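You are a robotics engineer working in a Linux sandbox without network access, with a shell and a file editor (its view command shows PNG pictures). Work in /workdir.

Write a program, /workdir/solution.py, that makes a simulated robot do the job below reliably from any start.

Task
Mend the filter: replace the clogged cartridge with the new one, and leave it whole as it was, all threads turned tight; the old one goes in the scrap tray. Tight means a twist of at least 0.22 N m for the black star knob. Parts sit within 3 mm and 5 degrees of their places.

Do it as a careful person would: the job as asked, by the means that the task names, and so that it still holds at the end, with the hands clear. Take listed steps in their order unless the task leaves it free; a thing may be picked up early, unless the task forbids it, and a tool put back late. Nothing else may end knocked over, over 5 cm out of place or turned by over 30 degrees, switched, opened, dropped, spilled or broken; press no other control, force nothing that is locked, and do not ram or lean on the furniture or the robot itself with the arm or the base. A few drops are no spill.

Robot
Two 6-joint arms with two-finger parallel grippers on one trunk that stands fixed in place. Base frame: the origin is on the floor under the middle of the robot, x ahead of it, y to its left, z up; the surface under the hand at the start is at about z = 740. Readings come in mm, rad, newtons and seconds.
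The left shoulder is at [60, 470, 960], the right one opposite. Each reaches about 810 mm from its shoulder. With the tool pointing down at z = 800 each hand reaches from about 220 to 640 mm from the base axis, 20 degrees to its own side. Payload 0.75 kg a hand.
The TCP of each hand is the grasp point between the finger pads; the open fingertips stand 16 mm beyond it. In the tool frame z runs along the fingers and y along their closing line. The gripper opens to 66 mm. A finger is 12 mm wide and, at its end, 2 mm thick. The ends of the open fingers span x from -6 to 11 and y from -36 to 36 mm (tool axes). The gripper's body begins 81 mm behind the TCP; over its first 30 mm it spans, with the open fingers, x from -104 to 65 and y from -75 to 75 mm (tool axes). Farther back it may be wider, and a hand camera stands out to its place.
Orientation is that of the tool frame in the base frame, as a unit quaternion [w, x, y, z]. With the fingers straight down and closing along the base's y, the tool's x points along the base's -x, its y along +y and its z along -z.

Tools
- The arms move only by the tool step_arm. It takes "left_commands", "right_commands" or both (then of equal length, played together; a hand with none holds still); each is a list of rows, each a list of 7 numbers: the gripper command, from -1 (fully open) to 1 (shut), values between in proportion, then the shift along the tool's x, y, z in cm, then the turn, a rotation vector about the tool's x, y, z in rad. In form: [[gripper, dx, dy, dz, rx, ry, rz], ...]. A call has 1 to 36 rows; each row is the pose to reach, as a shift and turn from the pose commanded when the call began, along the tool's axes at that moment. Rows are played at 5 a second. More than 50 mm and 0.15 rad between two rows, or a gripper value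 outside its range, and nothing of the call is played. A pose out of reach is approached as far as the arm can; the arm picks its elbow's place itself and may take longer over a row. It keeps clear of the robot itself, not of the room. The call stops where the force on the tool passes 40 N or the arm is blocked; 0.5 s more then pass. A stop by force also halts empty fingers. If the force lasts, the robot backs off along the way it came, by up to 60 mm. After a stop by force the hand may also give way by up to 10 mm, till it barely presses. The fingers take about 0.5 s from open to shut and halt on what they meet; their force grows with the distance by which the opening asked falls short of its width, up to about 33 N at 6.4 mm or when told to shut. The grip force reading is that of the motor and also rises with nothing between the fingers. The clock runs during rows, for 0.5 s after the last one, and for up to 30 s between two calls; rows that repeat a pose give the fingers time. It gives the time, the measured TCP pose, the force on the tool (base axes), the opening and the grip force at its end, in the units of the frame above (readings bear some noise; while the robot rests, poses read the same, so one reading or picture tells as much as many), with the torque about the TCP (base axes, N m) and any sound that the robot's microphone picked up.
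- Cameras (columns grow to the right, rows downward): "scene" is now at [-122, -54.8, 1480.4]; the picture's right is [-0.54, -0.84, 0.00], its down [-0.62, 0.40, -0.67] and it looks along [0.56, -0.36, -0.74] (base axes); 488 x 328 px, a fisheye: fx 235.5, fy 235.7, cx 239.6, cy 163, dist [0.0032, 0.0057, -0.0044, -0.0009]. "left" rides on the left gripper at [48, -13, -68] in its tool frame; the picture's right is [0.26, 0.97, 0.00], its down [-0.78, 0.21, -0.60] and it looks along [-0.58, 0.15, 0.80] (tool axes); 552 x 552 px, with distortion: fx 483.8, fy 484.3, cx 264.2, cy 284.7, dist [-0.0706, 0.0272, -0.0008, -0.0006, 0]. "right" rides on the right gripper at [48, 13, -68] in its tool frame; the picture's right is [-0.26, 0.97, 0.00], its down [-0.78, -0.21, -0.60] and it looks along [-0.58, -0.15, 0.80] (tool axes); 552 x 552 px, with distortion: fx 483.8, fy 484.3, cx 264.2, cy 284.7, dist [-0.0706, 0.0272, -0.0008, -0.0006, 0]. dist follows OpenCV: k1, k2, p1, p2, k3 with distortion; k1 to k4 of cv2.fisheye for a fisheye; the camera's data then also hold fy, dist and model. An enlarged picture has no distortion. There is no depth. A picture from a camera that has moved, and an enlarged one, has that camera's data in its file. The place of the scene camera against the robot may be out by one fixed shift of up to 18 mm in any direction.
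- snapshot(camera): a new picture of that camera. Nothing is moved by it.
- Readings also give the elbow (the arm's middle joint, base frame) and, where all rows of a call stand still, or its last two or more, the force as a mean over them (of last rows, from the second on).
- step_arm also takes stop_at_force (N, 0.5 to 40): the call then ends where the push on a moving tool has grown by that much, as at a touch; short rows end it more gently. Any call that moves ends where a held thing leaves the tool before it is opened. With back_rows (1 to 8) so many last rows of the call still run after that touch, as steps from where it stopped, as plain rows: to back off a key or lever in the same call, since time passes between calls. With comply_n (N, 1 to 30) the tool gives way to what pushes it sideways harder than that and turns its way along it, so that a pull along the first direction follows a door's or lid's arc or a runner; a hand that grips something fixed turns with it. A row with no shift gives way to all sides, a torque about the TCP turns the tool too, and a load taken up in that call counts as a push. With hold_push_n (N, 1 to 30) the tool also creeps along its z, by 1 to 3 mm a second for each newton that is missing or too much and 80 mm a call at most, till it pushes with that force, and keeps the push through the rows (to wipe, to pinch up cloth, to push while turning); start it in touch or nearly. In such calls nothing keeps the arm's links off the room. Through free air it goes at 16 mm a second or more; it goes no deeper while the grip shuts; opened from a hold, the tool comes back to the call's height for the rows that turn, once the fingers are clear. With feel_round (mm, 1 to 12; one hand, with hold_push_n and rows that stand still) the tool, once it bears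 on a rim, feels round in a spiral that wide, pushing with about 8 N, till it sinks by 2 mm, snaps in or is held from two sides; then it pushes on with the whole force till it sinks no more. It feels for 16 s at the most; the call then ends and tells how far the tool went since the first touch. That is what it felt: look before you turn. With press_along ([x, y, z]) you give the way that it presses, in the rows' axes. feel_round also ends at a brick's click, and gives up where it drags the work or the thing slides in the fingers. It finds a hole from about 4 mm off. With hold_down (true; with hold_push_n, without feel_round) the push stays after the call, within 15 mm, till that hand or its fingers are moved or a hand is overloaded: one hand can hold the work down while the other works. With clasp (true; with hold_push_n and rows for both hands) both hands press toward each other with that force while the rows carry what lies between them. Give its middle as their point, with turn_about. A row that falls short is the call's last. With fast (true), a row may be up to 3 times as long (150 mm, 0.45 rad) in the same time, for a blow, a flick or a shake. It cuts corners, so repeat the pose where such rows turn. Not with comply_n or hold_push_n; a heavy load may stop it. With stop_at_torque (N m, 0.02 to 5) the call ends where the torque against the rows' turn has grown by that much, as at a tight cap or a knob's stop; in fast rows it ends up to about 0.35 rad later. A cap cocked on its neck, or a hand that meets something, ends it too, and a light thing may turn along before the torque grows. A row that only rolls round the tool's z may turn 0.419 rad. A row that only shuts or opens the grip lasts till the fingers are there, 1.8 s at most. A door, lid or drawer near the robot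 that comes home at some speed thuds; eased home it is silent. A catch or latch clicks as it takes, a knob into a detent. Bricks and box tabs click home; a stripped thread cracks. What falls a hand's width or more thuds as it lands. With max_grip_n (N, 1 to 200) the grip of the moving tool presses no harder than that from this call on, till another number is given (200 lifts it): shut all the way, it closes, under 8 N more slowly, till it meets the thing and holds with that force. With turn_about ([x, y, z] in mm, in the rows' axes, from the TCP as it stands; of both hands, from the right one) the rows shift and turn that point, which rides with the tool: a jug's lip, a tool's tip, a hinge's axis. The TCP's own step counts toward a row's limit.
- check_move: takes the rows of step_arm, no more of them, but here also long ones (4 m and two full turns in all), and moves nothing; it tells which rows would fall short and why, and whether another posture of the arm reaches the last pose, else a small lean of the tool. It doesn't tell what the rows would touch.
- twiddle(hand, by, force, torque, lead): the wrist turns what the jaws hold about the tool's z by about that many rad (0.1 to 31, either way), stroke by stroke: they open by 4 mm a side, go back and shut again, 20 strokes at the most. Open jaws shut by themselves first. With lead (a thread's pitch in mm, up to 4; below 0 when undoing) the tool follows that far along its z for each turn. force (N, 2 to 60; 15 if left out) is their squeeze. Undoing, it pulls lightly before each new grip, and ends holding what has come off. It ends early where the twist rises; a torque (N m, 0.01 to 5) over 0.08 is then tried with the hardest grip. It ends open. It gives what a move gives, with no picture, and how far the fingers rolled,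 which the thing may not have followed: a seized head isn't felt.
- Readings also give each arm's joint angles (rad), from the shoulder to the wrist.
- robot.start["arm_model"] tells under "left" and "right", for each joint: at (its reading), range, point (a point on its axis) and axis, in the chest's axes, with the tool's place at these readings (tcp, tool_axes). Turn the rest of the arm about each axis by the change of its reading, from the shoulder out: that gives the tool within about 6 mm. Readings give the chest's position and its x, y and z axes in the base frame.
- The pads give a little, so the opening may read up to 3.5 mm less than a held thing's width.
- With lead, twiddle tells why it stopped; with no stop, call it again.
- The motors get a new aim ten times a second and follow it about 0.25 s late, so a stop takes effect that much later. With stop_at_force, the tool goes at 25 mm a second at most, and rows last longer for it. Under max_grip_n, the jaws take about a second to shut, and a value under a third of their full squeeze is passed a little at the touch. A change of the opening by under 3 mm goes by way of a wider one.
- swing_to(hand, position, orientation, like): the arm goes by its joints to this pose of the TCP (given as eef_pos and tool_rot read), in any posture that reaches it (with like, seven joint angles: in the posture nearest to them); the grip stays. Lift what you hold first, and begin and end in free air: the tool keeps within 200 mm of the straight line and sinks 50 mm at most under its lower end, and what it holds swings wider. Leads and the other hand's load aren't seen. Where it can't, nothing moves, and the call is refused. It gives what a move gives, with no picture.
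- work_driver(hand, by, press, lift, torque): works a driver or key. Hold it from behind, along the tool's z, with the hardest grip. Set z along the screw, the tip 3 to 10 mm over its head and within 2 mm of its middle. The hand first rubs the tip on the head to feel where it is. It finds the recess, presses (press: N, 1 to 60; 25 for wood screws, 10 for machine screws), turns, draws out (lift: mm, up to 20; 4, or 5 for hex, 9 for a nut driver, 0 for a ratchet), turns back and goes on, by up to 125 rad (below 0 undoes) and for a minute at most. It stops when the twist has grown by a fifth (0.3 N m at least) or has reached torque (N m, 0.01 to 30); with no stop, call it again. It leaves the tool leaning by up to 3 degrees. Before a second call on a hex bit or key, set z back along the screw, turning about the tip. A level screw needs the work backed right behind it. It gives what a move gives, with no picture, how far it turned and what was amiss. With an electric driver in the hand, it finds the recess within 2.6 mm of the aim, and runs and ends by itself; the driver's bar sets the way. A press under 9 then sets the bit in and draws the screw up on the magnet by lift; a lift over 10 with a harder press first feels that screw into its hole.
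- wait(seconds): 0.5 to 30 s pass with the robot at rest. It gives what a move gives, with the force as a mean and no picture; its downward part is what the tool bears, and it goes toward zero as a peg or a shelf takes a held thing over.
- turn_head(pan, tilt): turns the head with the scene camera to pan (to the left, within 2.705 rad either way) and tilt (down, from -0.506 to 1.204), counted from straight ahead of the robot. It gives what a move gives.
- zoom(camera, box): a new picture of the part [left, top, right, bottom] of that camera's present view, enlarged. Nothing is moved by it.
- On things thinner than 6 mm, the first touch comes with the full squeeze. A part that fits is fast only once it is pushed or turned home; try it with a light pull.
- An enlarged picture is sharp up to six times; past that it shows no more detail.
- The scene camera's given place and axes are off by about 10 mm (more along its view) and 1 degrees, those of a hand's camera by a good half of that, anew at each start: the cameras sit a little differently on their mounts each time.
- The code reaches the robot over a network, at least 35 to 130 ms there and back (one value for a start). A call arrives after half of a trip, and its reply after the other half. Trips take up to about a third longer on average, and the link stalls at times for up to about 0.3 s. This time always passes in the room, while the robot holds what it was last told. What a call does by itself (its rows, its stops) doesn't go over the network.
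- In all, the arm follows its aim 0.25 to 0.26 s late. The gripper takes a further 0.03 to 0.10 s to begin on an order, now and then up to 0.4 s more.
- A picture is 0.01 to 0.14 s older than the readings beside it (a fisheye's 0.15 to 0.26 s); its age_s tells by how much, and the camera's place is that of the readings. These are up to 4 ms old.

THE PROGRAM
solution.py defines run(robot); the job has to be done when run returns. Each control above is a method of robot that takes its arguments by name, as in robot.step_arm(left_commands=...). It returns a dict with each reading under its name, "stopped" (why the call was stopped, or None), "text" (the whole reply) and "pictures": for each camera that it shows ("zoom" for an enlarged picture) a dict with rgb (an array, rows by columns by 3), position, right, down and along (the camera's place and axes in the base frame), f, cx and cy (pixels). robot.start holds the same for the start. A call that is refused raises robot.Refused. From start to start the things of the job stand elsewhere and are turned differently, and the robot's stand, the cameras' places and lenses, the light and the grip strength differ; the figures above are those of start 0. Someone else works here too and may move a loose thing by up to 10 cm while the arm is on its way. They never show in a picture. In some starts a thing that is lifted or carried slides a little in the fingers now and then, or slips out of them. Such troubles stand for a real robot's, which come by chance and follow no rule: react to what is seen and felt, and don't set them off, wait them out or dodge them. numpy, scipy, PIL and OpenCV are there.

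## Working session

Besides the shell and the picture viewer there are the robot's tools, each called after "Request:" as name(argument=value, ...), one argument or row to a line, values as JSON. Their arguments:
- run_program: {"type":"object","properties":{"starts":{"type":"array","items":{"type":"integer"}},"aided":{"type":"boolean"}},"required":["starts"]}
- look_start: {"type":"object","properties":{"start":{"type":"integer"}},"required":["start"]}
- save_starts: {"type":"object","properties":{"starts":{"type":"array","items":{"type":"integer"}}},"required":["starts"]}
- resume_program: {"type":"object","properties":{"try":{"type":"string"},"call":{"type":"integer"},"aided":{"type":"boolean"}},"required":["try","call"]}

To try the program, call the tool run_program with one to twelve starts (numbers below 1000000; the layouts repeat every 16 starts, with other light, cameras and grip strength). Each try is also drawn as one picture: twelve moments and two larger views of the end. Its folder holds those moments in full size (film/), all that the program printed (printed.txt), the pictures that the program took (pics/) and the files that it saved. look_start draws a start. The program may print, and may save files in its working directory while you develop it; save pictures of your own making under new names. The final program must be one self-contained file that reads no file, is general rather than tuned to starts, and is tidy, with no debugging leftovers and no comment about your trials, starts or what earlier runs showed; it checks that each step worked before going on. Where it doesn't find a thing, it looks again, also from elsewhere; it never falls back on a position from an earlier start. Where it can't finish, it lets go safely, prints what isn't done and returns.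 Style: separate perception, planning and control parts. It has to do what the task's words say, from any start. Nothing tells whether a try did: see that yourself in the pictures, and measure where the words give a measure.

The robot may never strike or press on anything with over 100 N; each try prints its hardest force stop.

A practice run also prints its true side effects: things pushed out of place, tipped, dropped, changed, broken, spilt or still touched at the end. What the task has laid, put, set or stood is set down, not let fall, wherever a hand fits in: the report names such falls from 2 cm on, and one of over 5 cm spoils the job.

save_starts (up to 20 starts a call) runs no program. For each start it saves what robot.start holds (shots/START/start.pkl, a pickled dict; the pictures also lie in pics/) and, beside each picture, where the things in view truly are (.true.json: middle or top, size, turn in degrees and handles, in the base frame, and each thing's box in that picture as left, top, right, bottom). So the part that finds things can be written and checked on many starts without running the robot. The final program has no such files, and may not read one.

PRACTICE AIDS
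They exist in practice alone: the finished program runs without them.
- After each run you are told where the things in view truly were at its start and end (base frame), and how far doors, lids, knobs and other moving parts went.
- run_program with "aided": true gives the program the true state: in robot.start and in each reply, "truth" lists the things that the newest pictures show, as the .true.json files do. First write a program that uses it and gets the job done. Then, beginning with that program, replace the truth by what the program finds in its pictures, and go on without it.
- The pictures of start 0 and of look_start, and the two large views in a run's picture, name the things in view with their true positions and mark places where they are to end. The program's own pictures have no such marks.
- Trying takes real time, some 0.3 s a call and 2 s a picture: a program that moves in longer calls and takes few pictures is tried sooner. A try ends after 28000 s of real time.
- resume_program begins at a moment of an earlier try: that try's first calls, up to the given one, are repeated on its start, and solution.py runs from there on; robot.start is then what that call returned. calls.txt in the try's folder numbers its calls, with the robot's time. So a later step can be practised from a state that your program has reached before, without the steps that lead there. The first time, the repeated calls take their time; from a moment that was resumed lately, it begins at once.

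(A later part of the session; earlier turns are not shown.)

```bash
cd /workdir; cat src/g_job.py
```

```text
# =====================================================================================
# Control: the job
# =====================================================================================

THREAD_PITCH = 1.25
FINAL_TWIST = 0.45       # N m as read; the joint's friction takes about 0.05 of it
ATTEMPTS = 12            # at one step
STOPS = 3                # by force, in the whole job
FAINT = 0.2              # the merit of a sighting that is worth a second look
SURE = 0.4               # the merit of a sighting that ends a search


class Job:
    def __init__(self, robot):
        self.robot = robot
        self.bench = Bench()
        self.arms = [Arm(robot, name) for name in SIDES]
        self.head = None
        self.busy = None          # the arm that is away from its rest or holds a part
        self.stops = 0

    # ---- getting about

    def check(self, arm):
        """After a move: is the part still held, and did the hand get through?"""
        part = arm.held
        if part and (arm.width < 0.6 * arm.held_width or "left the tool" in (arm.stopped or "")):
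            arm.held = None
            raise Lost(part, "slipped out of the fingers")
        if arm.stopped:
            self.stops += 1
            raise (Mishap if self.stops <= STOPS else Trouble)(f"the {arm.name} hand was {arm.stopped}")

    def move(self, arm, *goals, **options):
        arm.move(*goals, **options)
        self.check(arm)

    def travel(self, arm, goal, opening=None):
        if self.busy is not arm:
            self.withdraw()
        self.busy = arm
        self.move(arm, *plan_route(self.bench, arm, goal), pace=40, opening=opening)

    def withdraw(self):
        if self.busy:
            self.travel(self.busy, rest_of(self.busy))
            self.busy = self.busy if self.busy.held else None

    # ---- looking

    def look(self, arm):
        """A picture from the hand. It also corrects the hand's pose, and that of a held part."""
        picture = arm.look()
        if arm.held:
            arm.see_grip(picture)
        landmark, itself = self.bench.landmark()
        arm.locate(picture, landmark, self.bench.things(*itself))
        if arm.held:
            arm.held.pose = arm.pose @ arm.grip
            if tilt_of(arm.held.pose) > 8 * DEG:
                raise Mishap(f"the {arm.held.name} has swung in the fingers")
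        return picture

    def spot(self, arm, part):
        """Look at a part that is not held and note where it is."""
        picture, others = self.look(arm), self.bench.things(part)
        fitted = self.bench.is_fitted(part)
        doubt = spread(part.doubt, part.doubt, 1.0, 0.8, 0.8, 0.1 if part.is_round else part.doubt)
        if fitted:
            doubt = spread(1.0, 1.0, 2.5, 1, 1, 0.1 if part.is_round else 1)
        where, fit = sight(picture, part.shape, self.bench.settled(part), doubt, others)
        if fit.merit() < 0.45:
            raise Lost(part, "is not where it was")
        part.pose, part.doubt = standing(where[:2, 3], yaw_of(where), where[2, 3]), 2.5

    def take_overview(self):
        self.withdraw()
        self.bench.overview = self.head.view()
        self.bench.bare = table_mask(self.bench.overview)[0]
        return self.bench.overview

    def find_tray(self):
        for _ in range(3):
            tray = find_tray(self.take_overview())
            if tray is not None:
                self.bench.tray.pose = tray
                return
        raise Trouble("the scrap tray cannot be found")

    def view(self, place, earlier=()):
        """A hand's picture of the place, from another side than the earlier ones; None if no hand gets there."""
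        for arm, hand in plan_views(self.bench, self.arms, place, self.busy, [each.camera for each in earlier]):
            with suppress(NoWay):
                self.travel(arm, hand, OPEN)
                return self.look(arm)
        return None

    def examine(self, part, place):
        """Look for the part round the place; what seems to be it has to hold up from a second side."""
        bench = self.bench
        picture = self.view(place)
        if picture is None:
            return 0.0, None
        scrutinies = [Scrutiny(picture, part, clue, bench) for clue in [place, *clues(picture, part, bench)[:2]]]
        candidates = best_first(sum((scrutiny.candidates() for scrutiny in scrutinies), []))[:4]
        if not candidates or candidates[0][0] < FAINT:
            return 0.0, None
        middle = apply(candidates[0][1], UP * part.height / 2)
        pictures = [picture] if norm(middle - place) < 50 else []
        for _ in range(2 - len(pictures)):
            pictures += filter(None, [self.view(middle, pictures)])
        scrutinies = [Scrutiny(each, part, middle, bench) for each in pictures or [picture]]
        return agree_on(scrutinies, candidates + scrutinies[-1].candidates())

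    def find(self, part):
        """Search for a part: where the scene camera shows something, where it was, then all over the table."""
        bench = self.bench
        seat = bench.seat_of(part)
        last = (seat if part.pose is None else part.pose)[:3, 3]
        # The part may have fallen into its place, so the hands keep clear of that.
        part.pose = None if part is bench.parts["new"] and bench.is_fitted(bench.parts["old"]) else shift(z=12) @ seat
        self.find_tray()
        places = [*clues(bench.overview, part, bench)[:3], apply(seat, UP * part.height / 2),
                  *hidden_places(bench, last)]
        found = []
        for place in places:
            found = best_first([*found, self.examine(part, place)])
            if found[0][0] > SURE:
                break
        merit, where = found[0]
        if merit < FAINT:
            raise Trouble(f"the {part.name} cannot be found")
        if part.reversible and where[2, 2] < 0:
            where = where @ pose(UP * part.height, turn([np.pi, 0, 0]))
        foot = apply(where, UP * part.height / 2) - UP * part.height / 2
        part.pose = standing(foot, yaw_of(where), foot[2]) if tilt_of(where) < 6 * DEG else where
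        part.doubt = 4.0

    def survey(self):
        """Find the filter, the tray, the leaflet and the new cartridge, and calibrate both hands."""
        bench = self.bench
        for arm in self.arms:
            arm.swing(rest_of(arm))
        self.head = Head(self.robot)
        for place, half in (((420, 0, TABLE), 480), ((400, 0, TABLE), 300), ((420, 200, TABLE), 300),
                            ((420, -200, TABLE), 300)):
            seen = find_filter(self.head.view(place, half))
            if seen is not None:
                break
        else:
            raise Trouble("the filter cannot be found")
        self.place_filter(standing(seen[:2, 3], yaw_of(seen)), seen)
        self.survey_surroundings()
        for arm in self.arms:
            self.calibrate(arm, anchor=arm is self.arms[0])
        self.survey_surroundings()
        self.find(bench.parts["new"])

    def place_filter(self, where, seen):
        """Note that the filter, which the scene camera shows at `seen`, truly stands at `where`."""
        bench = self.bench
        self.head.correction = where @ inv(seen) @ self.head.correction
        bench.housing.pose = where
        for key, part in bench.parts.items():
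            if key != "new":
                part.pose = where @ shift(0, part.aside, KNOB_TIGHT if part.aside else part.seat)

    def survey_surroundings(self):
        bench = self.bench
        self.find_tray()
        bench.leaflet.pose = find_leaflet(bench.overview, bench.housing, bench.things(bench.leaflet))

    def calibrate(self, arm, anchor):
        """Find the camera's place on the hand, then the hand's true pose. The anchor also fixes the filter's place."""
        bench = self.bench
        middle = bench.housing.pose[:3, 3]
        for ahead, aside in ((-20, 400), (-60, 330), (40, 440)):
            self.travel(arm, hand_pose(middle + (ahead, arm.side * aside, 185), 0.0, -15 * DEG))
            views = []
            for opening in (40, OPEN):
                arm.set_opening(opening)
                views.append((Picture(self.robot.snapshot(camera=arm.name)["pictures"][arm.name]), arm.width))
            arm.mount, share = find_mount(views, NOMINAL_MOUNT[arm.name])
            if share > 0.6:
                break
        else:
            raise Trouble(f"the {arm.name} camera cannot make out its fingers")
        sightings = 0
        for ahead, aside, up, yaw in ((-60, 150, 220, 60), (0, 140, 185, 90), (-110, 110, 210, 40),
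                                      (-20, 170, 230, 80), (-130, 60, 200, 25)):
            self.travel(arm, least_pitch(arm, middle + (ahead, arm.side * aside, up), -arm.side * yaw * DEG))
            landmark, itself = bench.landmark()
            loose = spread(20, 20, 0, 0, 0, 0) * (anchor and not sightings)
            seen = arm.locate(arm.look(), landmark, bench.things(*itself), loose)
            if seen is not None:
                if loose.any():
                    self.place_filter(standing(seen[:2, 3], yaw_of(landmark.pose)), landmark.pose)
                sightings += 1
                if sightings == 2:
                    return
        raise Trouble(f"the {arm.name} camera cannot make out the filter")

    # ---- taking and leaving parts

    def holds(self, part):
        return any(arm.held is part for arm in self.arms)

    def approach(self, part, hold):
        """Bring the open fingers round the part."""
        arm = hold.arm

        def over(height):
            return hand_pose(part.pose[:3, 3] + UP * (part.grip + height), hold.facing, hold.pitch)

        for _ in range(3):
            self.travel(arm, over(HOVER), OPEN)
            self.spot(arm, part)
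            if norm(gap(over(HOVER), arm.pose)[:2]) < 8:
                break
        self.move(arm, over(25), pace=10, opening=part.opening)
        self.move(arm, over(0), pace=7)
        self.centre_on(part, hold)

    def centre_on(self, part, hold):
        arm = hold.arm
        for _ in range(3):
            before = part.pose
            self.spot(arm, part)
            if norm(gap(part.pose, before)[:2]) > 6:
                raise Lost(part, "has been moved")
            goal = hand_pose(part.pose[:3, 3] + UP * part.grip, hold.facing, hold.pitch)
            miss = norm(gap(goal, arm.pose)[:3])
            if miss > 1.3:
                arm.settle(goal, 1.0, pace=4)
            if miss < 3:
                return

    def grasp(self, arm, part, height, width, tolerance=3.5):
        """Shut the fingers on the part, which is that wide at that height."""
        opening = arm.opening
        arm.set_opening(0)
        if abs(arm.width - width) > tolerance:
            arm.set_opening(opening)
            raise Lost(part, "was not gripped")
        grip = inv(arm.pose) @ part.pose
        arm.held, arm.held_width, arm.grip = part, arm.width, shift(y=-apply(grip, UP * height)[1]) @ grip

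    def draw_out(self, arm, part):
        """Lift straight up until the part is free of its guide."""
        rise = TABLE + part.entry + 6 - part.pose[2, 3] if self.bench.is_fitted(part) else 10
        self.move(arm, shift(z=rise) @ arm.pose, pace=6)

    def release(self, arm):
        part, arm.held = arm.held, None
        part.doubt = 3.0
        arm.set_opening(part.opening)
        self.move(arm, shift(z=25) @ arm.pose, pace=7)
        self.move(arm, shift(z=HOVER - 25) @ arm.pose, opening=OPEN)

    @staticmethod
    def hand_for(hold, offset):
        """The hand's pose at which the held part stands upright at this offset from its target."""
        arm = hold.arm
        yaw = yaw_of(hold.target)
        if arm.held.is_round:
            yaw = hold.last_facing - facing(inv(arm.grip))
        foot = hold.target[:3, 3] + offset
        return standing(foot, yaw, foot[2]) @ inv(arm.grip)

    def set_down(self, part, hold):
        arm, bench = hold.arm, self.bench
        into_tray = hold.target[2, 3] > TABLE + 1
        self.travel(arm, self.hand_for(hold, UP * (75 if into_tray else 30)))
        self.look(arm)
        if into_tray and has_left(self.head.view(bench.tray.pose[:3, 3], 250), bench.tray):
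            raise Lost(bench.tray, "is not where it was")
        self.move(arm, self.hand_for(hold, UP * 25), self.hand_for(hold, UP * 8), pace=12)
        self.move(arm, self.hand_for(hold, UP * -1), pace=3, push=0.5)
        self.release(arm)
        part.pose = standing(part.pose[:2, 3], yaw_of(part.pose), hold.target[2, 3])
        self.spot(arm, part)

    def insert(self, part, hold):
        """Lower the part onto its guide; where it meets the guide's top instead, lift it and try beside."""
        arm = hold.arm
        depth = part.entry - part.seat

        def height():
            return part.pose[2, 3] - hold.target[2, 3]

        self.travel(arm, self.hand_for(hold, UP * (lift_over(self.bench, part, hold.target[:3, 3]) - 6)))
        self.look(arm)
        arm.settle(self.hand_for(hold, UP * (depth + 18)), 1.5, pace=8)
        self.check(arm)
        tries = [np.zeros(3)] * 2 + [0.8 * part.play * ring * heading(k * 2.4) for ring in (1, 1.7) for k in range(6)]
        for offset in tries:
            self.look(arm)
            arm.settle(self.hand_for(hold, offset + UP * (depth + 4.5)), 0.35 * part.play, pace=5)
            self.check(arm)
            self.move(arm, self.hand_for(hold, offset + UP * (depth - 6)), pace=2, push=1.0)
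            if height() < depth - 3.5:
                self.move(arm, self.hand_for(hold, UP * -1), pace=4, push=1.5)
                if height() < 2.5:
                    break
            self.move(arm, shift(z=depth + 12 - height()) @ arm.pose, pace=4)
        else:
            raise Mishap(f"the {part.name} does not go into its place")
        self.release(arm)
        half_turns = 0 if part.is_round else round(yaw_of(inv(hold.target) @ part.pose) / np.pi)
        part.pose = self.bench.seat_of(part) @ spin(np.pi * half_turns)
        self.spot(arm, part)
        if abs(height()) > 3:
            raise Lost(part, "is not seated")

    def follow(self, arm, part):
        """Look at a fallen part, which may have rolled on, and note how it lies."""
        picture, last = self.look(arm), part.middle()
        sightings = []
        for place in [last, *clues(picture, part, self.bench)[:2]]:
            start = pose((place - last) * [1, 1, 0]) @ part.pose
            sightings = best_first([*sightings, Scrutiny(picture, part, place, self.bench).follow(start)])
            if sightings[0][0] > SURE:
                break
        if sightings[0][0] < FAINT:
            raise Lost(part, "is not where it was")
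        part.pose = sightings[0][1]

    def reach_fallen(self, part):
        """Plan a regrasp and bring the hand behind the part; again if the part has moved meanwhile."""
        for _ in range(4):
            plan, before = plan_righting(self.bench, self.arms, part), part.middle()
            if not np.isfinite(plan.cost):
                raise Trouble(f"no hand can get at the {part.name}")
            self.travel(plan.arm, plan.behind(part, STAND_OFF), OPEN)
            self.follow(plan.arm, part)
            if norm(part.middle() - before) < 15:
                break
        return plan

    def take_fallen(self, part, plan):
        arm = plan.arm
        try:
            self.move(arm, plan.behind(part, STAND_OFF - 10), plan.behind(part, 24), pace=8, opening=plan.opening)
            self.follow(arm, part)
            before, then = part.middle(), arm.clock
            arm.settle(plan.behind(part, 22), 1.5, pace=4)
            self.follow(arm, part)
            # A part that is still rolling is met where it will be when the fingers shut.
            rolled = (part.middle() - before) * [1, 1, 0]
            if norm(rolled) > 2.5:
                part.pose = pose(rolled * min(6 / (arm.clock - then), 2.5)) @ part.pose
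            self.move(arm, plan.behind(part, 18), plan.behind(part, plan.short), pace=4)
            arm.settle(plan.behind(part, plan.short), 1.5, pace=4)
            self.grasp(arm, part, plan.height, plan.width, 5 if plan.is_square else 0.7 * plan.width)
        except Lost:
            self.move(arm, arm.pose @ shift(z=-25), pace=8)
            raise
        raised = shift(z=6) @ arm.pose
        self.move(arm, raised, raised @ shift(z=-30), pace=6)

    def put_down(self, arm, hand):
        """Lower the held part onto the table, with the hand turned and placed like this, and back away."""
        put = shift(z=TABLE - apply(hand @ arm.grip, arm.held.whole.corners)[:, 2].min()) @ hand
        self.travel(arm, shift(z=30) @ put)
        self.move(arm, shift(z=8) @ put, pace=8)
        self.move(arm, shift(z=-3) @ put, pace=3, push=0.5)
        arm.held = None
        arm.set_opening(min(arm.width + 25, OPEN))
        self.move(arm, shift(z=3) @ arm.pose @ shift(z=-20), arm.pose @ shift(z=-STAND_OFF), pace=7)

    def right(self, part):
        """Take a fallen part and put it down in a free place, upright or at least nearer to it."""
        plan = self.reach_fallen(part)
        self.take_fallen(part, plan)
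        self.put_down(plan.arm, plan.put)
        self.find(part)

    def plan_leg(self, part, destination):
        """Where the part goes next on its way to the destination, and with which hold."""
        bench = self.bench
        targets = {"aside": lambda arm: spots_aside(bench, part, [arm.shoulder]),
                   "between": lambda arm: spots_aside(bench, part, [each.shoulder for each in self.arms]),
                   "tray": lambda arm: [(0, bench.tray.pose @ shift(z=TRAY_FLOOR))],
                   "filter": lambda arm: [(0, bench.seat_of(part))]}
        if tilt_of(part.pose) < 6 * DEG or self.holds(part):
            for leg in (destination, "between"):
                hold = plan_carry(bench, self.arms, part, targets[leg])
                if np.isfinite(hold.cost):
                    return leg, hold
        return None, None

    def bring(self, part, destination):
        """Bring a part "aside", into the "tray" or into the "filter", if need be in several legs."""
        for _ in range(8):
            if destination == "aside" and not self.holds(part) and self.bench.stands_free(part):
                return
            leg, hold = self.plan_leg(part, destination)
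            if hold is None and self.holds(part):
                raise Mishap(f"the {part.name} cannot be carried on as it is held")
            if hold is None:
                self.right(part)
                continue
            if not self.holds(part):
                self.approach(part, hold)
                self.grasp(hold.arm, part, part.grip, part.width)
                self.draw_out(hold.arm, part)
            (self.insert if leg == "filter" else self.set_down)(part, hold)
            if leg == destination:
                return
        raise Trouble(f"the {part.name} does not get to its place")

    # ---- knobs

    def turning_hold(self, knob):
        hold = plan_turning(self.bench, self.arms, knob)
        if not np.isfinite(hold.cost):
            raise Trouble(f"no hand can turn the {knob.name}")
        self.approach(knob, hold)
        return hold

    def to_stroke_start(self, knob, hold, way):
        """Centre the open fingers on the knob, turned back for a stroke; gives the pose halfway through it."""
        grasp = self.bench.seat_of(knob)[:3, 3] * [1, 1, 0] + UP * (knob.pose[2, 3] + knob.grip)
        hold.arm.settle(hand_pose(grasp, hold.facing + way * STROKE / 2, hold.pitch), 1.3, pace=5)
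        self.check(hold.arm)
        return hand_pose(grasp, hold.facing, hold.pitch)

    def turn_knob(self, knob, hold, count, way, **options):
        """Make so many strokes and look how high the knob then stands; tells whether its twist stopped them."""
        arm = hold.arm
        arm.strokes(self.to_stroke_start(knob, hold, way), count, way, THREAD_PITCH, knob.opening - 4, **options)
        stopped = bool(arm.stopped)
        if stopped:
            arm.set_opening(knob.opening - 4)
        knob.pose[2, 3] = np.clip(arm.pose[2, 3] - knob.grip, TABLE + KNOB_TIGHT, TABLE + knob.seat)
        self.spot(arm, knob)
        return stopped

    def unscrew(self, knob):
        """Undo the knob and lift it off its stud."""
        hold = self.turning_hold(knob)
        arm = hold.arm
        per_stroke = THREAD_PITCH * STROKE / (2 * np.pi)
        for _ in range(10):
            strokes = int((TABLE + knob.seat - knob.pose[2, 3]) / per_stroke) + 6
            self.turn_knob(knob, hold, int(np.clip(strokes, 5, 15)), -1)
            if strokes > 15 or knob.pose[2, 3] < TABLE + knob.seat - 0.8:
                continue
            self.move(arm, hand_pose(knob.pose[:3, 3] + UP * knob.grip, hold.facing, hold.pitch), pace=5)
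            self.grasp(arm, knob, knob.grip, knob.width)
            start = arm.pose
            self.move(arm, shift(z=6) @ start, pace=2, push=-1.0)
            if arm.pose[2, 3] - start[2, 3] > 4:
                self.move(arm, shift(z=20) @ start, pace=4)
                return
            self.move(arm, start, pace=3)
            arm.held = None
            arm.set_opening(knob.opening)
        raise Trouble(f"the {knob.name} does not come off")

    def tighten(self, knob, hold):
        """Turn in small steps until the twist is felt; gives the twist that was reached."""
        arm = hold.arm
        self.to_stroke_start(knob, hold, 1)
        arm.set_opening(0)
        felt = 0.0
        for _ in range(int(STROKE / 0.04)):
            felt = max(felt, arm.twist_on(0.04))
            if felt >= FINAL_TWIST:
                break
        arm.set_opening(knob.opening - 4)
        return felt

    def screw(self, knob):
        """Turn a knob that sits on its stud down until it is tight."""
        hold = self.turning_hold(knob)
        for _ in range(25):
            stopped = self.turn_knob(knob, hold, 15, 1, stop_at_torque=0.2)
            is_down = stopped and knob.pose[2, 3] < TABLE + KNOB_TIGHT + 1.2
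            felt = self.tighten(knob, hold) if is_down else 0.0
            if felt >= FINAL_TWIST:
                print(f"The {knob.name} is tight: its twist reads {felt:.2f} N m.")
                self.move(hold.arm, hand_pose(hold.arm.pose[:3, 3], hold.facing, hold.pitch), pace=5)
                self.move(hold.arm, shift(z=HOVER) @ hold.arm.pose, pace=8)
                return
        raise Trouble(f"the {knob.name} does not get tight")

    # ---- putting things right

    def back_off(self):
        """Raise the busy hand. A part in it is left if it sits in its place, or else put down to be taken anew."""
        arm, part = self.busy, self.busy.held
        if part and self.bench.is_fitted(part):
            self.release(arm)
            return
        with suppress(NoWay):
            self.move(arm, shift(z=25) @ arm.pose, pace=6)
        if part:
            self.put_down(arm, plan_putting(self.bench, arm))
            self.find(part)

    def recover(self, mishap):
        print(f"Trying again: {mishap}.")
        if not isinstance(mishap, Lost):
            self.back_off()
        elif mishap.thing is self.bench.tray:
            self.find_tray()
        else:
            self.find(mishap.thing)

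    def persist(self, step, *arguments):
        """Do a step; after a mishap, put that right and take the step up again."""
        mishaps = []
        for _ in range(ATTEMPTS):
            try:
                while mishaps:
                    self.recover(mishaps[-1])
                    mishaps.pop()
                return step(*arguments)
            except Mishap as mishap:
                mishaps.append(mishap)
        raise Trouble(f"{mishaps[-1]}, and more tries do not help")

    def let_go(self):
        """Put down what is held and take the hand away, as far as that can be done."""
        arm, failures = self.busy, (Trouble, self.robot.Refused)
        if arm is None:
            return
        with suppress(*failures):
            if arm.held:
                self.put_down(arm, plan_putting(self.bench, arm))
        try:
            arm.held = None
            arm.set_opening(min(arm.width + 10, OPEN))
            self.withdraw()
        except failures as trouble:
            print(f"The {arm.name} hand stays where it is: {trouble}.")

    # ---- the whole job

    def take_off(self, knob):
        if self.bench.is_fitted(knob):
            self.unscrew(knob)
        self.bring(knob, "aside")

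    def scrap(self, part):
        """Stand the part in the tray; if it has fallen into it and cannot be righted, it stays so."""
        try:
            self.persist(self.bring, part, "tray")
        except Trouble:
            if self.holds(part) or not self.bench.is_in_tray(part):
                raise

    def put_on(self, knob):
        if not self.bench.is_fitted(knob):
            self.bring(knob, "filter")
        self.screw(knob)

    def steps(self):
        parts = self.bench.parts
        knobs = [parts["left knob"], parts["right knob"]]
        inner = [parts["hood"], parts["spring"], parts["plate"]]
        return [("look over the table", self.survey, ()),
                *((f"take off the {knob.name}", self.take_off, (knob,)) for knob in knobs),
                *((f"take out the {part.name}", self.bring, (part, "aside")) for part in inner),
                ("put the clogged cartridge in the scrap tray", self.scrap, (parts["old"],)),
                *((f"fit the {part.name}", self.bring, (part, "filter")) for part in [parts["new"], *inner[::-1]]),
                *((f"screw on the {knob.name}", self.put_on, (knob,)) for knob in knobs[::-1]),
                ("clear the hands", self.withdraw, ())]


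def run(robot):
    job = Job(robot)
    steps = job.steps()
    for index, (_, step, arguments) in enumerate(steps):
        try:
            job.persist(step, *arguments)
        except (Trouble, robot.Refused) as trouble:
            print(f"Stopped: {trouble}.")
            job.let_go()
            print("Not done: " + "; ".join(name for name, _, _ in steps[index:]) + ".")
            return
    print("The filter is mended, and the clogged cartridge is in the scrap tray.")
```

```bash
cd /workdir; cat src/e_plan.py; cat t19.py; cat drop5.py; ls /tmp/pk.txt; ls runs | tail -30
```

```text
# =====================================================================================
# Planning
# =====================================================================================

REACH = 591.0            # from the shoulder to the wrist
UPPER_ARM, FOREARM = 306.0, 300.0
HAND_LENGTH = 200.0      # from the wrist to the TCP
OPEN = 66.0              # the full opening of the fingers
HOVER = 45.0             # a hand looks at a part from this far over its grasp
OVER_LOOSE_THINGS = TABLE + 103
STROKE = 0.8             # the hood's dome leaves the fingers room to turn a knob this far
FACINGS = np.arange(-180, 180, 7.5) * DEG
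PITCHES = np.arange(0, 41, 5) * DEG
PINCH = np.array([3.5, 0, 9])     # where in the tool frame a fallen part is held
STAND_OFF = 55.0         # a hand looks at a fallen part from this far behind its grasp


class Trouble(Exception):
    """A step could not be done."""


class Mishap(Trouble):
    """Something went wrong that another try may put right."""


class NoWay(Mishap):
    """A move was not begun, since the arm cannot make it."""


class Lost(Mishap):
    """A thing is not where it was thought to be."""

    def __init__(self, thing, how):
        super().__init__(f"the {thing.name} {how}")
        self.thing = thing


class Bench:
    """What is known of the things on the table."""

    def __init__(self):
        self.parts = filter_parts()
        self.housing = Thing("housing", HOUSING)
        self.tray = Thing("scrap tray", TRAY)
        self.leaflet = Thing("leaflet", LEAFLET)
        self.robot_plate = Thing("robot", ROBOT_PLATE, np.eye(4))
        self.overview = self.bare = None

    def things(self, *without):
        everything = [self.housing, self.tray, self.leaflet, self.robot_plate, *self.parts.values()]
        return [thing for thing in everything if thing.pose is not None and thing not in without]

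    def seat_of(self, part):
        return self.housing.pose @ shift(0, part.aside, part.seat)

    def is_fitted(self, part):
        if part.pose is None:
            return False
        x, y, z = apply(inv(self.seat_of(part)), part.pose[:3, 3])
        return np.hypot(x, y) < 6 and -10 < z < 4

    def settled(self, part):
        """The part's pose, set on the table or the seat that it is known to rest on."""
        rise = TABLE + (part.seat if self.is_fitted(part) and not part.aside else 0) - part.pose[2, 3]
        return shift(z=rise if abs(rise) < 3.5 else 0) @ part.pose

    def landmark(self):
        """The filter as one rigid thing, and the things that it stands for."""
        hood = self.parts["hood"]
        if self.is_fitted(hood):
            return Thing("filter", HOUSING + HOOD.at(z=hood.seat), self.housing.pose), (self.housing, hood)
        return self.housing, (self.housing,)

    def room(self, points, *without):
        """How far each point is from the things."""
        return np.min([thing.shape.distance(apply(inv(thing.pose), points)) for thing in self.things(*without)], 0)

    def ground(self, place, part):
        """The height of what lies under the place."""
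        below = np.array([(*place[:2], z) for z in np.arange(place[2], TABLE, -1)] + [(*place[:2], TABLE)])
        return below[np.argmax((self.room(below, part) < 0.5) | (below[:, 2] <= TABLE)), 2]

    def stands_free(self, part):
        """Whether the part stands upright on the table with room all round it."""
        points = apply(part.pose, part.shape.corners)
        return tilt_of(part.pose) < DEG and part.pose[2, 3] < TABLE + 3.5 and self.room(points, part).min() > 20

    def is_in_tray(self, part):
        x, y, z = apply(inv(self.tray.pose), part.middle())
        return abs(x) < 35 and abs(y) < 55 and z < 50

    def gap_under(self, part, where):
        """How far the part at this pose is from resting on something; below zero it would be sunk in."""
        if norm(gap(where, self.seat_of(part))[:3]) < 6:
            return 0.0
        points = apply(where, part.whole.corners)
        return min(self.room(points, part).min(), points[:, 2].min() - TABLE)

    def is_bare(self, points):
        pixels = self.overview.pixels_of(points)
        column, row = np.moveaxis(np.clip(pixels, 0, self.overview.size - 1).astype(int), -1, 0)
        return self.overview.shows(pixels) & self.bare[row, column]


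def hand_points(opening):
    """Points on the fingers, the gripper's body, the camera and the wrist, in the tool frame."""
    points = [(x, side * (opening / 2 + y), 16 - back)
              for back in (0, 13, 26, 39, 52, 74, 97) for side in (-1, 1) for y in (0, 2 + 0.445 * back)
              for x in np.linspace(max(-2 - 0.365 * back, -25), min(9 + 0.2 * back, 23), 3)]
    body = np.mgrid[-104:65:7j, -75:75:6j, -111:-81:2j].reshape(3, -1).T
    camera = np.mgrid[25:90:3j, -45:45:4j, -81:-50:2j].reshape(3, -1).T
    wrist = np.mgrid[-45:45:2j, -45:45:2j, -240:-160:2j].reshape(3, -1).T
    return np.vstack([points, body, camera, wrist])


OPEN_HAND = hand_points(OPEN)
PITCHED_HANDS = [hand_pose((0, 0, 0), 0.0, pitch * DEG) for pitch in range(-65, 76, 3)]


def clearance(bench, hands, points, *without):
    """For each pose of the hand, the least distance of its points from the things and the table."""
    placed = np.array([apply(hand, points) for hand in hands])
    return np.minimum(bench.room(placed, *without), placed[..., 2] - TABLE).min(1)


def wrist_angles(shoulder, hands):
    """For each pose: the wrist's place from the shoulder, the forearm's roll, and the wrist's bend and roll."""
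    y_axes, z_axes = hands[:, :3, 1], hands[:, :3, 2]
    wrists = hands[:, :3, 3] - HAND_LENGTH * z_axes - shoulder
    stretch = norm(wrists, axis=1)
    slope = np.arcsin(wrists[:, 2] / stretch) - np.arccos(
        np.clip((FOREARM ** 2 + stretch ** 2 - UPPER_ARM ** 2) / (2 * FOREARM * stretch), -1, 1))
    outward = unit(wrists * [1, 1, 0])
    forearms = np.cos(slope)[:, None] * outward + np.sin(slope)[:, None] * UP
    level, hinges = np.cross(UP, outward), unit(np.cross(forearms, z_axes))

    def angle(start, end, axis):
        return np.arctan2((np.cross(start, end) * axis).sum(1), (start * end).sum(1))

    return wrists, angle(level, hinges, forearms), angle(forearms, z_axes, hinges), angle(hinges, y_axes, z_axes)


def posture_costs(shoulder, hands):
    """How awkward each pose is for the arm; infinite where it is out of reach."""
    wrists, forearm_roll, bend, roll = wrist_angles(shoulder, np.array(hands))
    stretch = norm(wrists, axis=1)
    costs = (0.5 * (np.maximum(stretch - 540, 0) / 50) ** 2 + 0.2 * roll ** 2 + 0.3 * forearm_roll ** 2
             + (np.maximum(np.abs(bend - 1.25) - 0.6, 0) / 0.25) ** 2)
    beyond = ((stretch > REACH) | (norm(wrists[:, :2], axis=1) < 150) | (np.abs(roll) > 2.8)
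              | (np.abs(forearm_roll) > 2.1) | (bend < 0.3) | (bend > 2.08))
    return np.where(beyond, np.inf, costs)


def least_pitch(arm, position, yaw):
    """The most upright pose with this place and facing that the arm reaches with ease."""
    hands = [hand_pose(position, yaw, pitch) for pitch in PITCHES]
    return hands[np.argmin(posture_costs(arm.shoulder, hands) + 1.5 * PITCHES)]


def lift_over(bench, part, foot):
    """How far the hand has to rise from a grasp at this place to be free to leave."""
    clear = OVER_LOOSE_THINGS + 8
    if norm(foot[:2] - bench.housing.pose[:2, 3]) < 90:
        clear = max(clear, TABLE + part.entry + 15, TABLE + 145 * (not part.is_round))
    return max(clear - foot[2], HOVER)


def grasp_costs(bench, arm, part, foot, pitch, facings=FACINGS):
    """The cost of each facing for holding the part with its foot at this place."""
    hands = np.array([hand_pose(foot + UP * part.grip, yaw, pitch) for yaw in facings])
    costs = np.maximum(posture_costs(arm.shoulder, hands),
                       posture_costs(arm.shoulder, shift(z=lift_over(bench, part, foot)) @ hands))
    within = np.isfinite(costs)
    if within.any():
        room = clearance(bench, hands[within], hand_points(part.opening), part)
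        costs[within] += np.where(room < 1.5, np.inf, np.maximum(14 - room, 0) / 6)
    return costs


@dataclass
class Hold:
    """How an arm takes a part; for a carry also where it brings it, and facing which way."""
    cost: float = np.inf
    arm: object = None
    pitch: float = 0.0
    facing: float = 0.0
    target: np.ndarray = None
    last_facing: float = 0.0


def cheapest(holds):
    return min(holds, key=lambda hold: hold.cost, default=Hold())


def plan_turning(bench, arms, knob):
    """The hold with which a knob on its stud can be turned to both sides."""
    holds = []
    for arm in arms:
        for pitch in PITCHES[:7]:
            costs = np.max([grasp_costs(bench, arm, knob, knob.pose[:3, 3], pitch, FACINGS + end)
                            for end in (-STROKE / 2, 0, STROKE / 2)], 0)
            holds.append(Hold(costs.min() + 1.5 * (pitch > 0) + 3 * pitch, arm, pitch, FACINGS[costs.argmin()]))
    return cheapest(holds)


def plan_carry(bench, arms, part, targets):
    """The best way to bring the part to one of the (cost, pose) that targets(arm) offers."""
    holds = []
    for arm in [arm for arm in arms if arm.held is part] or arms:
        offers = targets(arm)
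        for pitch in [pitch_of(inv(arm.grip))] if arm.held is part else PITCHES:
            if cheapest(holds).cost < 2.5 * pitch:
                break
            if arm.held is part:
                facings, first = np.array([facing(arm.pose)]), np.zeros(1)
            else:
                facings, first = FACINGS, grasp_costs(bench, arm, part, part.pose[:3, 3], pitch)
            for extra, target in offers if np.isfinite(first.min()) else ():
                if part.is_round:
                    last = grasp_costs(bench, arm, part, target[:3, 3], pitch)
                    cost, yaws = first.min() + last.min(), (facings[first.argmin()], FACINGS[last.argmin()])
                else:
                    # Seen from its long side, the hood shows both its holes.
                    ends = wrap(facings + yaw_of(target) - yaw_of(part.pose))
                    both = (first + grasp_costs(bench, arm, part, target[:3, 3], pitch, ends)
                            + 2.5 * wrap(facings - yaw_of(part.pose), np.pi) ** 2)
                    cost, yaws = both.min(), (facings[both.argmin()], ends[both.argmin()])
                holds.append(Hold(cost + extra + 2.5 * pitch, arm, pitch, yaws[0], target, yaws[1]))
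    return cheapest(holds)


def spots_aside(bench, part, shoulders, wanted=70.0):
    """A few (cost, pose) on the bare table, with the wanted room and handy for these shoulders."""
    grid = np.mgrid[260:560:20, -440:441:20, TABLE:TABLE + 1].reshape(3, -1).T
    yaw = yaw_of(bench.housing.pose)
    outline = ring(part.radius, 0, 12)[:, :3] if part.is_round else apply(spin(yaw), frame(36, 71, 0)[::4, :3])
    room = bench.room(grid[:, None] + outline + UP * 5, part).min(1)
    bare = bench.is_bare(grid[:, None] + np.vstack([outline / 2, outline + 25 * unit(outline)])).mean(1)
    costs = norm(grid - part.pose[:3, 3], axis=1) / 140 + np.maximum(wanted - room, 0) / 25
    for shoulder in shoulders:
        costs += np.maximum(norm((grid - shoulder)[:, :2], axis=1) - 440, 0) / 100
    costs[(room < 25) | (bare < 0.95)] = np.inf
    spots = []
    while len(spots) < 4 and np.isfinite(costs.min()):
        best = costs.argmin()
        spots.append((costs[best], standing(grid[best], yaw)))
        costs[norm(grid - grid[best], axis=1) < 50] = np.inf
    return spots


def plan_views(bench, arms, place, busy, earlier=()):
    """A few (arm, pose) for a clear look at the place, from another side than the earlier cameras."""
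    views = []
    targets = place + ring(12, 0, 6)[:, :3]
    for arm in arms:
        hands = np.array([hand_pose(place, yaw, pitch * DEG) for yaw in FACINGS[::2] for pitch in (-30, -15, 0, 12)])
        cameras = hands @ arm.mount
        sights = cameras[:, :3, 2]
        drops = cameras[:, 2, 3] - np.array([apply(hand, OPEN_HAND)[:, 2].min() for hand in hands])
        distances = np.maximum((OVER_LOOSE_THINGS + 5 + drops - place[2]) / -sights[:, 2], 200)
        eyes = place - sights * distances[:, None]
        hands[:, :3, 3] += eyes - cameras[:, :3, 3]
        costs = posture_costs(arm.shoulder, hands) + 1.0 * (arm is not busy) + 3 * np.abs(sights[:, 2] + 0.88)
        for camera in earlier:
            costs += np.maximum(sights @ unit(place - camera[:3, 3]) - 0.7, 0) * 15
        for i in np.flatnonzero(np.isfinite(costs)):
            hidden = np.any([thing.shape.hides(apply(inv(thing.pose), targets), apply(inv(thing.pose), eyes[i]))
                             for thing in bench.things()], 0)
            if clearance(bench, [hands[i]], OPEN_HAND)[0] > 15:
                views.append((-costs[i] - 6 * hidden.mean(), arm, hands[i]))
    return [view[1:] for view in best_first(views)[:12]]


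def hidden_places(bench, near):
    """Places from which to look over all of the table that the scene camera does not show bare."""
    cell = np.mgrid[-70:71:14, -70:71:14, :1].reshape(3, -1).T
    grid = np.mgrid[240:620:150, -525:526:150, TABLE:TABLE + 1].reshape(3, -1).T
    return sorted((place + UP * 10 for place in grid if bench.is_bare(place + cell).mean() < 0.98),
                  key=lambda place: norm(place - near))


@dataclass
class Regrasp:
    """How an arm takes a fallen part, at this height along its axis, and how it puts it down."""
    cost: float = np.inf
    arm: object = None
    pick: np.ndarray = None
    height: float = 0.0
    width: float = 0.0
    is_square: bool = True    # whether the fingers close across the part's axis
    opening: float = 0.0
    short: float = 0.0
    put: np.ndarray = None

    def behind(self, part, distance):
        """The hand's pose this far behind the grasp, for the part as it now lies."""
        return pinching(apply(part.pose, UP * self.height), self.pick) @ shift(z=-distance)


def pinching(point, hand):
    """The hand, moved so that the point lies between its fingertips."""
    return pose(point, hand[:3, :3]) @ pose(-PINCH)


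def reach_costs(arm, hands):
    """Posture costs that cover the way in along the fingers and the way up."""
    return np.max([posture_costs(arm.shoulder, ends)
                   for ends in (hands, hands @ shift(z=-STAND_OFF), shift(z=90) @ hands)], 0)


def pinches(arms, part):
    """The ways in which the arms reach a fallen part: square across a waist, or else anyhow round its middle."""
    leans = [(0, 0)] + [(way, lean) for way in range(0, 360, 15) for lean in (10, 20, 30, 35, 40, 45)]
    hands = np.array([pose(rotation=turn(heading(way * DEG) * lean * DEG)) @ hand_pose((0, 0, 0), yaw * DEG)
                      for way, lean in leans for yaw in range(0, 360, 10)])
    skews = np.abs(hands[:, :3, 1] @ part.pose[:3, 2])
    extents = np.ptp(hands[:, :3, 1] @ apply(part.pose, part.whole.corners).T, axis=1)
    kinds = [(np.flatnonzero(skews < 0.15), height, np.full(len(hands), width), 3 * index + 4 * skews, True)
             for index, (middle, width) in enumerate(part.waists)
             for height in {middle, part.height - middle if part.reversible else middle}]
    kinds.append((np.flatnonzero((skews >= 0.15) & (extents < 50))[::3], part.height / 2, extents,
                  4 + 4 * np.minimum(skews, 1 - skews), False))
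    for chosen, height, widths, extras, is_square in kinds:
        picks = np.reshape([pinching(apply(part.pose, UP * height), hand) for hand in hands[chosen]], (-1, 4, 4))
        for arm in arms:
            for cost, pick, width in zip(reach_costs(arm, picks) + extras[chosen], picks, widths[chosen]):
                if np.isfinite(cost):
                    yield Regrasp(cost, arm, pick, height, width, is_square)


def ways_to_put(part, regrasp):
    """The two best (cost, pose) for putting the part down, less the place and the facing."""
    hands = np.array([pose(rotation=regrasp.pick[:3, :3]), *PITCHED_HANDS[:len(PITCHED_HANDS) * regrasp.is_square]])
    grip, rises = inv(regrasp.pick) @ part.pose, hands[:, 2, :3]
    tilts = np.arccos(np.clip(rises @ grip[:3, 2], -1, 1)) / DEG
    if part.reversible:
        tilts = np.minimum(tilts, 180 - tilts)
    hands[:, 2, 3] = -(apply(grip, part.whole.corners) @ rises.T).min(0)
    room = hands[:, 2, 3] + (OPEN_HAND @ rises.T - 3 * (OPEN_HAND[:, 2:] < -40)).min(0)
    costs = np.full(len(hands), np.inf)
    costs[0] = 40
    for rank, (low, high) in enumerate(part.rests):
        if rank == 0 or high + 12 < tilt_of(part.pose) / DEG:
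            rests = (tilts >= low) & (tilts <= high) & (room > -1.5) & regrasp.is_square
            costs[rests] = (10 * rank + (tilts - low) / 6 + np.maximum(5 - room, 0) / 4)[rests]
    return [(costs[i], hands[i]) for i in np.argsort(costs)[:2] if np.isfinite(costs[i])]


def pick_room(bench, part, regrasp):
    """The cost of what stands in the way of the pick, the best opening, and how far the fingers stop short."""
    if part.whole.distance(apply(inv(part.pose) @ regrasp.pick, hand_points(regrasp.width + 5))).min() < -1:
        return np.inf, 0.0, 0.0
    choices = []
    for spare, short in ((18, 0), (9, 0), (9, 4)):
        opening = min(regrasp.width + spare, OPEN)
        swept = np.vstack([hand_points(opening) - UP * back for back in (short, 12, 25)] + [OPEN_HAND - UP * STAND_OFF])
        points = apply(regrasp.pick, swept)
        room = min(bench.room(points, part).min(), np.min(points[:, 2] - TABLE + 2 * (swept[:, 2] > 0)))
        if room > -2.5:
            choices.append((max(7 - room, 0) / 2 + 25 * max(-room, 0) + (18 - spare) / 6 + 2 * short, opening, short))
        if room > 7 or room < -9:
            break
    return min(choices, default=(np.inf, 0.0, 0.0))


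def put_place(bench, part, arm, hand, spots):
    """The cost and the pose of the best spot and facing for a hand that puts the part down."""
    hands = np.reshape([pose(spot[:3, 3]) @ spin(yaw) @ hand for _, spot in spots for yaw in FACINGS[::2]], (-1, 4, 4))
    costs = reach_costs(arm, hands) + np.repeat([cost for cost, _ in spots], len(FACINGS[::2])) / 2
    swept = np.vstack([OPEN_HAND, OPEN_HAND - UP * STAND_OFF])
    for i in np.argsort(costs)[:np.isfinite(costs).sum()]:
        if bench.room(apply(hands[i], swept), part).min() > 15:
            return costs[i], hands[i]
    return np.inf, None


def plan_putting(bench, arm):
    """The hand's pose for putting the held part down in a free place, upright if it hangs nearly so."""
    part = arm.held
    spots = spots_aside(bench, part, [arm.shoulder], 130)
    as_it_is = pose(UP * (arm.pose[2, 3] - apply(part.pose, part.whole.corners)[:, 2].min()), arm.pose[:3, :3])
    for hand in [inv(arm.grip)] * int(tilt_of(part.pose) < 35 * DEG) + [as_it_is]:
        _, put = put_place(bench, part, arm, hand, spots)
        if put is not None:
            return put
    raise Trouble(f"there is no place to put the {part.name} down")


def plan_righting(bench, arms, part):
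    """The regrasp that brings a fallen part nearest to standing upright in a free place."""
    spots = {arm: spots_aside(bench, part, [arm.shoulder], 130) for arm in arms}
    options = [(regrasp.cost + cost, regrasp, hand) for regrasp in pinches([a for a in arms if spots[a]], part)
               for cost, hand in ways_to_put(part, regrasp)]
    best, tried = Regrasp(), 0
    for cost, regrasp, hand in sorted(options, key=lambda option: option[0]):
        if cost > best.cost or tried > 40 and np.isfinite(best.cost):
            break
        extra, opening, short = pick_room(bench, part, regrasp)
        if cost + extra < best.cost:
            tried += 1
            last, put = put_place(bench, part, regrasp.arm, hand, spots[regrasp.arm])
            if cost + extra + last < best.cost:
                best = replace(regrasp, cost=cost + extra + last, opening=opening, short=short, put=put)
    return best


def rest_of(arm):
    return hand_pose((260, arm.side * 520, 1020), 0.0, pitch_of(arm.pose) if arm.held else 0.0)


def plan_route(bench, arm, goal):
    """Poses that lead the hand up, across and down to the goal."""
    start, points = arm.pose, hand_points(max(arm.width, arm.opening))
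    if arm.held:
        points = np.vstack([points, apply(arm.grip, arm.held.shape.corners)])

    def raised(hand, level):
        return shift(z=max(level - apply(hand, points)[:, 2].min(), 0)) @ hand

    step = gap(goal, start)
    if norm(step[:2]) < 25 and norm(step[3:]) < 0.3:
        return [shift(z=max(start[2, 3], goal[2, 3]) - end[2, 3]) @ end for end in (start, goal)] + [goal]
    # The hand swivels the way that does not wind up its wrist.
    outward = [np.arctan2(*(apply(end, -UP * HAND_LENGTH) - arm.shoulder)[1::-1]) for end in (start, goal)]
    yaw = np.mean([way + wrap(facing(end) - way) for way, end in zip(outward, (start, goal))])
    pitch = (pitch_of(start) + pitch_of(goal)) / 2
    routes = []
    for detour, lean in ((0, pitch), (0, 0), (0.4, 0), (0.8, 0)):
        for level in np.arange(OVER_LOOSE_THINGS, TABLE + 250, 8):
            up, over = raised(start, level), raised(goal, level)
            halfway = (1 - detour) * (up + over)[:3, 3] / 2 + detour * rest_of(arm)[:3, 3]
            middle = raised(hand_pose(halfway, yaw, lean), level)
            count = int(norm(gap(middle, up)[:3]) / 18 + norm(step[3:]) / 0.3) + 2
            across = [up, *between(up, middle, count), *between(middle, over, count)]
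            reached = np.isfinite(posture_costs(arm.shoulder, shift(z=-12) @ np.array(across)))
            if reached.all() or level == OVER_LOOSE_THINGS:
                room = clearance(bench, across, points, arm.held).min()
                if room >= 16 and reached.all():
                    return [up, middle, over, goal]
                if room >= 4:
                    routes.append((min(room, 16) - 20 * np.mean(~reached) - 2 * detour, [up, middle, over, goal]))
    if not routes:
        raise NoWay(f"there is no clear way for the {arm.name} hand")
    return best_first(routes)[0][1]
from lib import *
SPY=None
exec(open('/tmp/pk.txt').read())
def state(f):
    _,_,_,job=Up(open(f,'rb')).load(); return revive(job,{})
if __name__=='__main__':
    job=state('runs/047_start44/st10_347.st'); b=job.bench; arm=job.arms[0]; part=b.parts['hood']
    p=load('runs/047_start44/p0359.pkl')
    arm.reading=p.hand; arm.angles=arm.kinematics.inverse(p.hand,arm.angles)
    arm.held=part; part.pose=p.bench.parts['hood'].pose; arm.grip=inv(arm.pose)@part.pose
    spots=spots_aside(b,part,[arm.shoulder],130)
    print([(round(c,1),s[:2,3]) for c,s in spots], pitch_of(inv(arm.grip))/DEG, arm.shoulder)
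    hand=inv(arm.grip)
    hands=np.reshape([pose(spot[:3, 3]) @ spin(yaw) @ hand for _, spot in spots for yaw in FACINGS[::2]], (-1, 4, 4))
    print(reach_costs(arm,hands).reshape(4,-1))
    swept = np.vstack([OPEN_HAND, OPEN_HAND - UP * STAND_OFF])
    print(np.array([b.room(apply(h,swept),part).min() for h in hands]).reshape(4,-1))
RATE=0.02; MAXD=2; _mv1=Arm.move; DROPS_DONE=[]
def state(part):
    return [(t['centre'],t['tilt']) for t in SPY.last if t['name']==TN[part.name] and 'centre' in t]
def _move1(arm,*goals,**k):
    global RNG
    if 'RNG' not in globals(): RNG=np.random.default_rng(int(abs(arm.reading[0,3])*1000)+int(1000*np.abs(SPY.start['left_eef_pos']).sum()))
    part=arm.held
    if part and len(DROPS_DONE)<MAXD and not k.get('push') and tilt_of(part.pose)<.2 and RNG.random()<RATE*(3 if len(goals)>2 else 1):
        i=RNG.integers(len(goals)); a=arm.pose if i==0 else goals[i-1]; g=nudged(a,gap(goals[i],a)*RNG.uniform(.1,1))
        _mv1(arm,*goals[:i],g,**k)
        if arm.stopped: return
        DROPS_DONE.append(1); at=part.pose[:3,3]-JOB.bench.housing.pose[:3,3]
        arm.set_opening(min(arm.width+6,OPEN)); SPY.wait(seconds=.5); arm.stopped='left the tool'
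        L('SAYS','DROP',part.name,'foot rel',at); return
    _mv1(arm,*goals,**k)
Arm.move=_move1
_mv0=Arm.move; STOPS_DONE=[]; SWINGS=[]; PENDING=[]
def rng():
    global RNG
    if 'RNG' not in globals(): RNG=np.random.default_rng(int(1000*np.abs(SPY.start['left_eef_pos']).sum()))
    return RNG
def _move(arm,*goals,**k):
    if len(STOPS_DONE)<3 and SPY.n>4 and rng().random()<(0.03 if arm.held else 0.012) and sys._getframe(1).f_code.co_name=='move':
        i=RNG.integers(len(goals)); a=arm.pose if i==0 else goals[i-1]; g=nudged(a,gap(goals[i],a)*RNG.uniform(.1,1))
        _mv0(arm,*goals[:i],g,**k)
        if arm.stopped: return
        STOPS_DONE.append(1); arm.stopped='stopped (fake)'; arm.command,arm.adrift=arm.reading,True
        L('SAYS','FAKE STOP in',[f.name for f in traceback.extract_stack() if f.name not in('g','_move','move')][-3:],arm.held and arm.held.name); return
    _mv0(arm,*goals,**k)
import sys
Arm.move=_move
_pl=Job.plan_leg
def plan_leg(j,part,dest):
    leg,hold=_pl(j,part,dest); PENDING.clear()
    if hold and not j.holds(part) and len(SWINGS)<4 and rng().random()<.3:
        for d in RNG.permutation([-1,1])*RNG.uniform(10,19)*DEG:
            if np.isfinite(grasp_costs(j.bench,hold.arm,part,part.pose[:3,3],hold.pitch+d,np.array([hold.facing]))[0]):
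                hold.pitch+=d; PENDING.append(d); SWINGS.append(1); break
    return leg,hold
Job.plan_leg=plan_leg
def _do(r,j,arm,part):
    if PENDING:
        d=PENDING.pop(); before=pitch_of(inv(arm.grip))
        j.move(arm,shift(z=15)@arm.pose,pace=6)
        for s in (1,-1):
            g=pose(PINCH,turn([0,s*d,0]))@pose(-PINCH)@arm.grip
            if abs(pitch_of(inv(g))-(before-d))<.02: break
        arm.grip=g; L('SAYS','FAKE SWING',part.name,'true pitch %.0f believed %.0f'%(before/DEG,pitch_of(inv(g))/DEG))
wrapm(Job,'draw_out',_do)
wrapm(Job,'find',lambda r,j,p:L('SAYS',' found',p.name,p.middle()-j.bench.housing.pose[:3,3],'tilt %.0f'%(tilt_of(p.pose)/DEG),terr(p)))
/tmp/pk.txt
042_start5
042_start6
043_start100
044_start101
044_start102
044_start103
044_start104
044_start105
044_start106
044_start107
044_start108
044_start109
044_start110
044_start111
044_start112
045_start104
045_start109
046_start104
047_start32
047_start33
047_start34
047_start35
047_start36
047_start39
047_start41
047_start42
047_start44
047_start45
047_start46
047_start47
```

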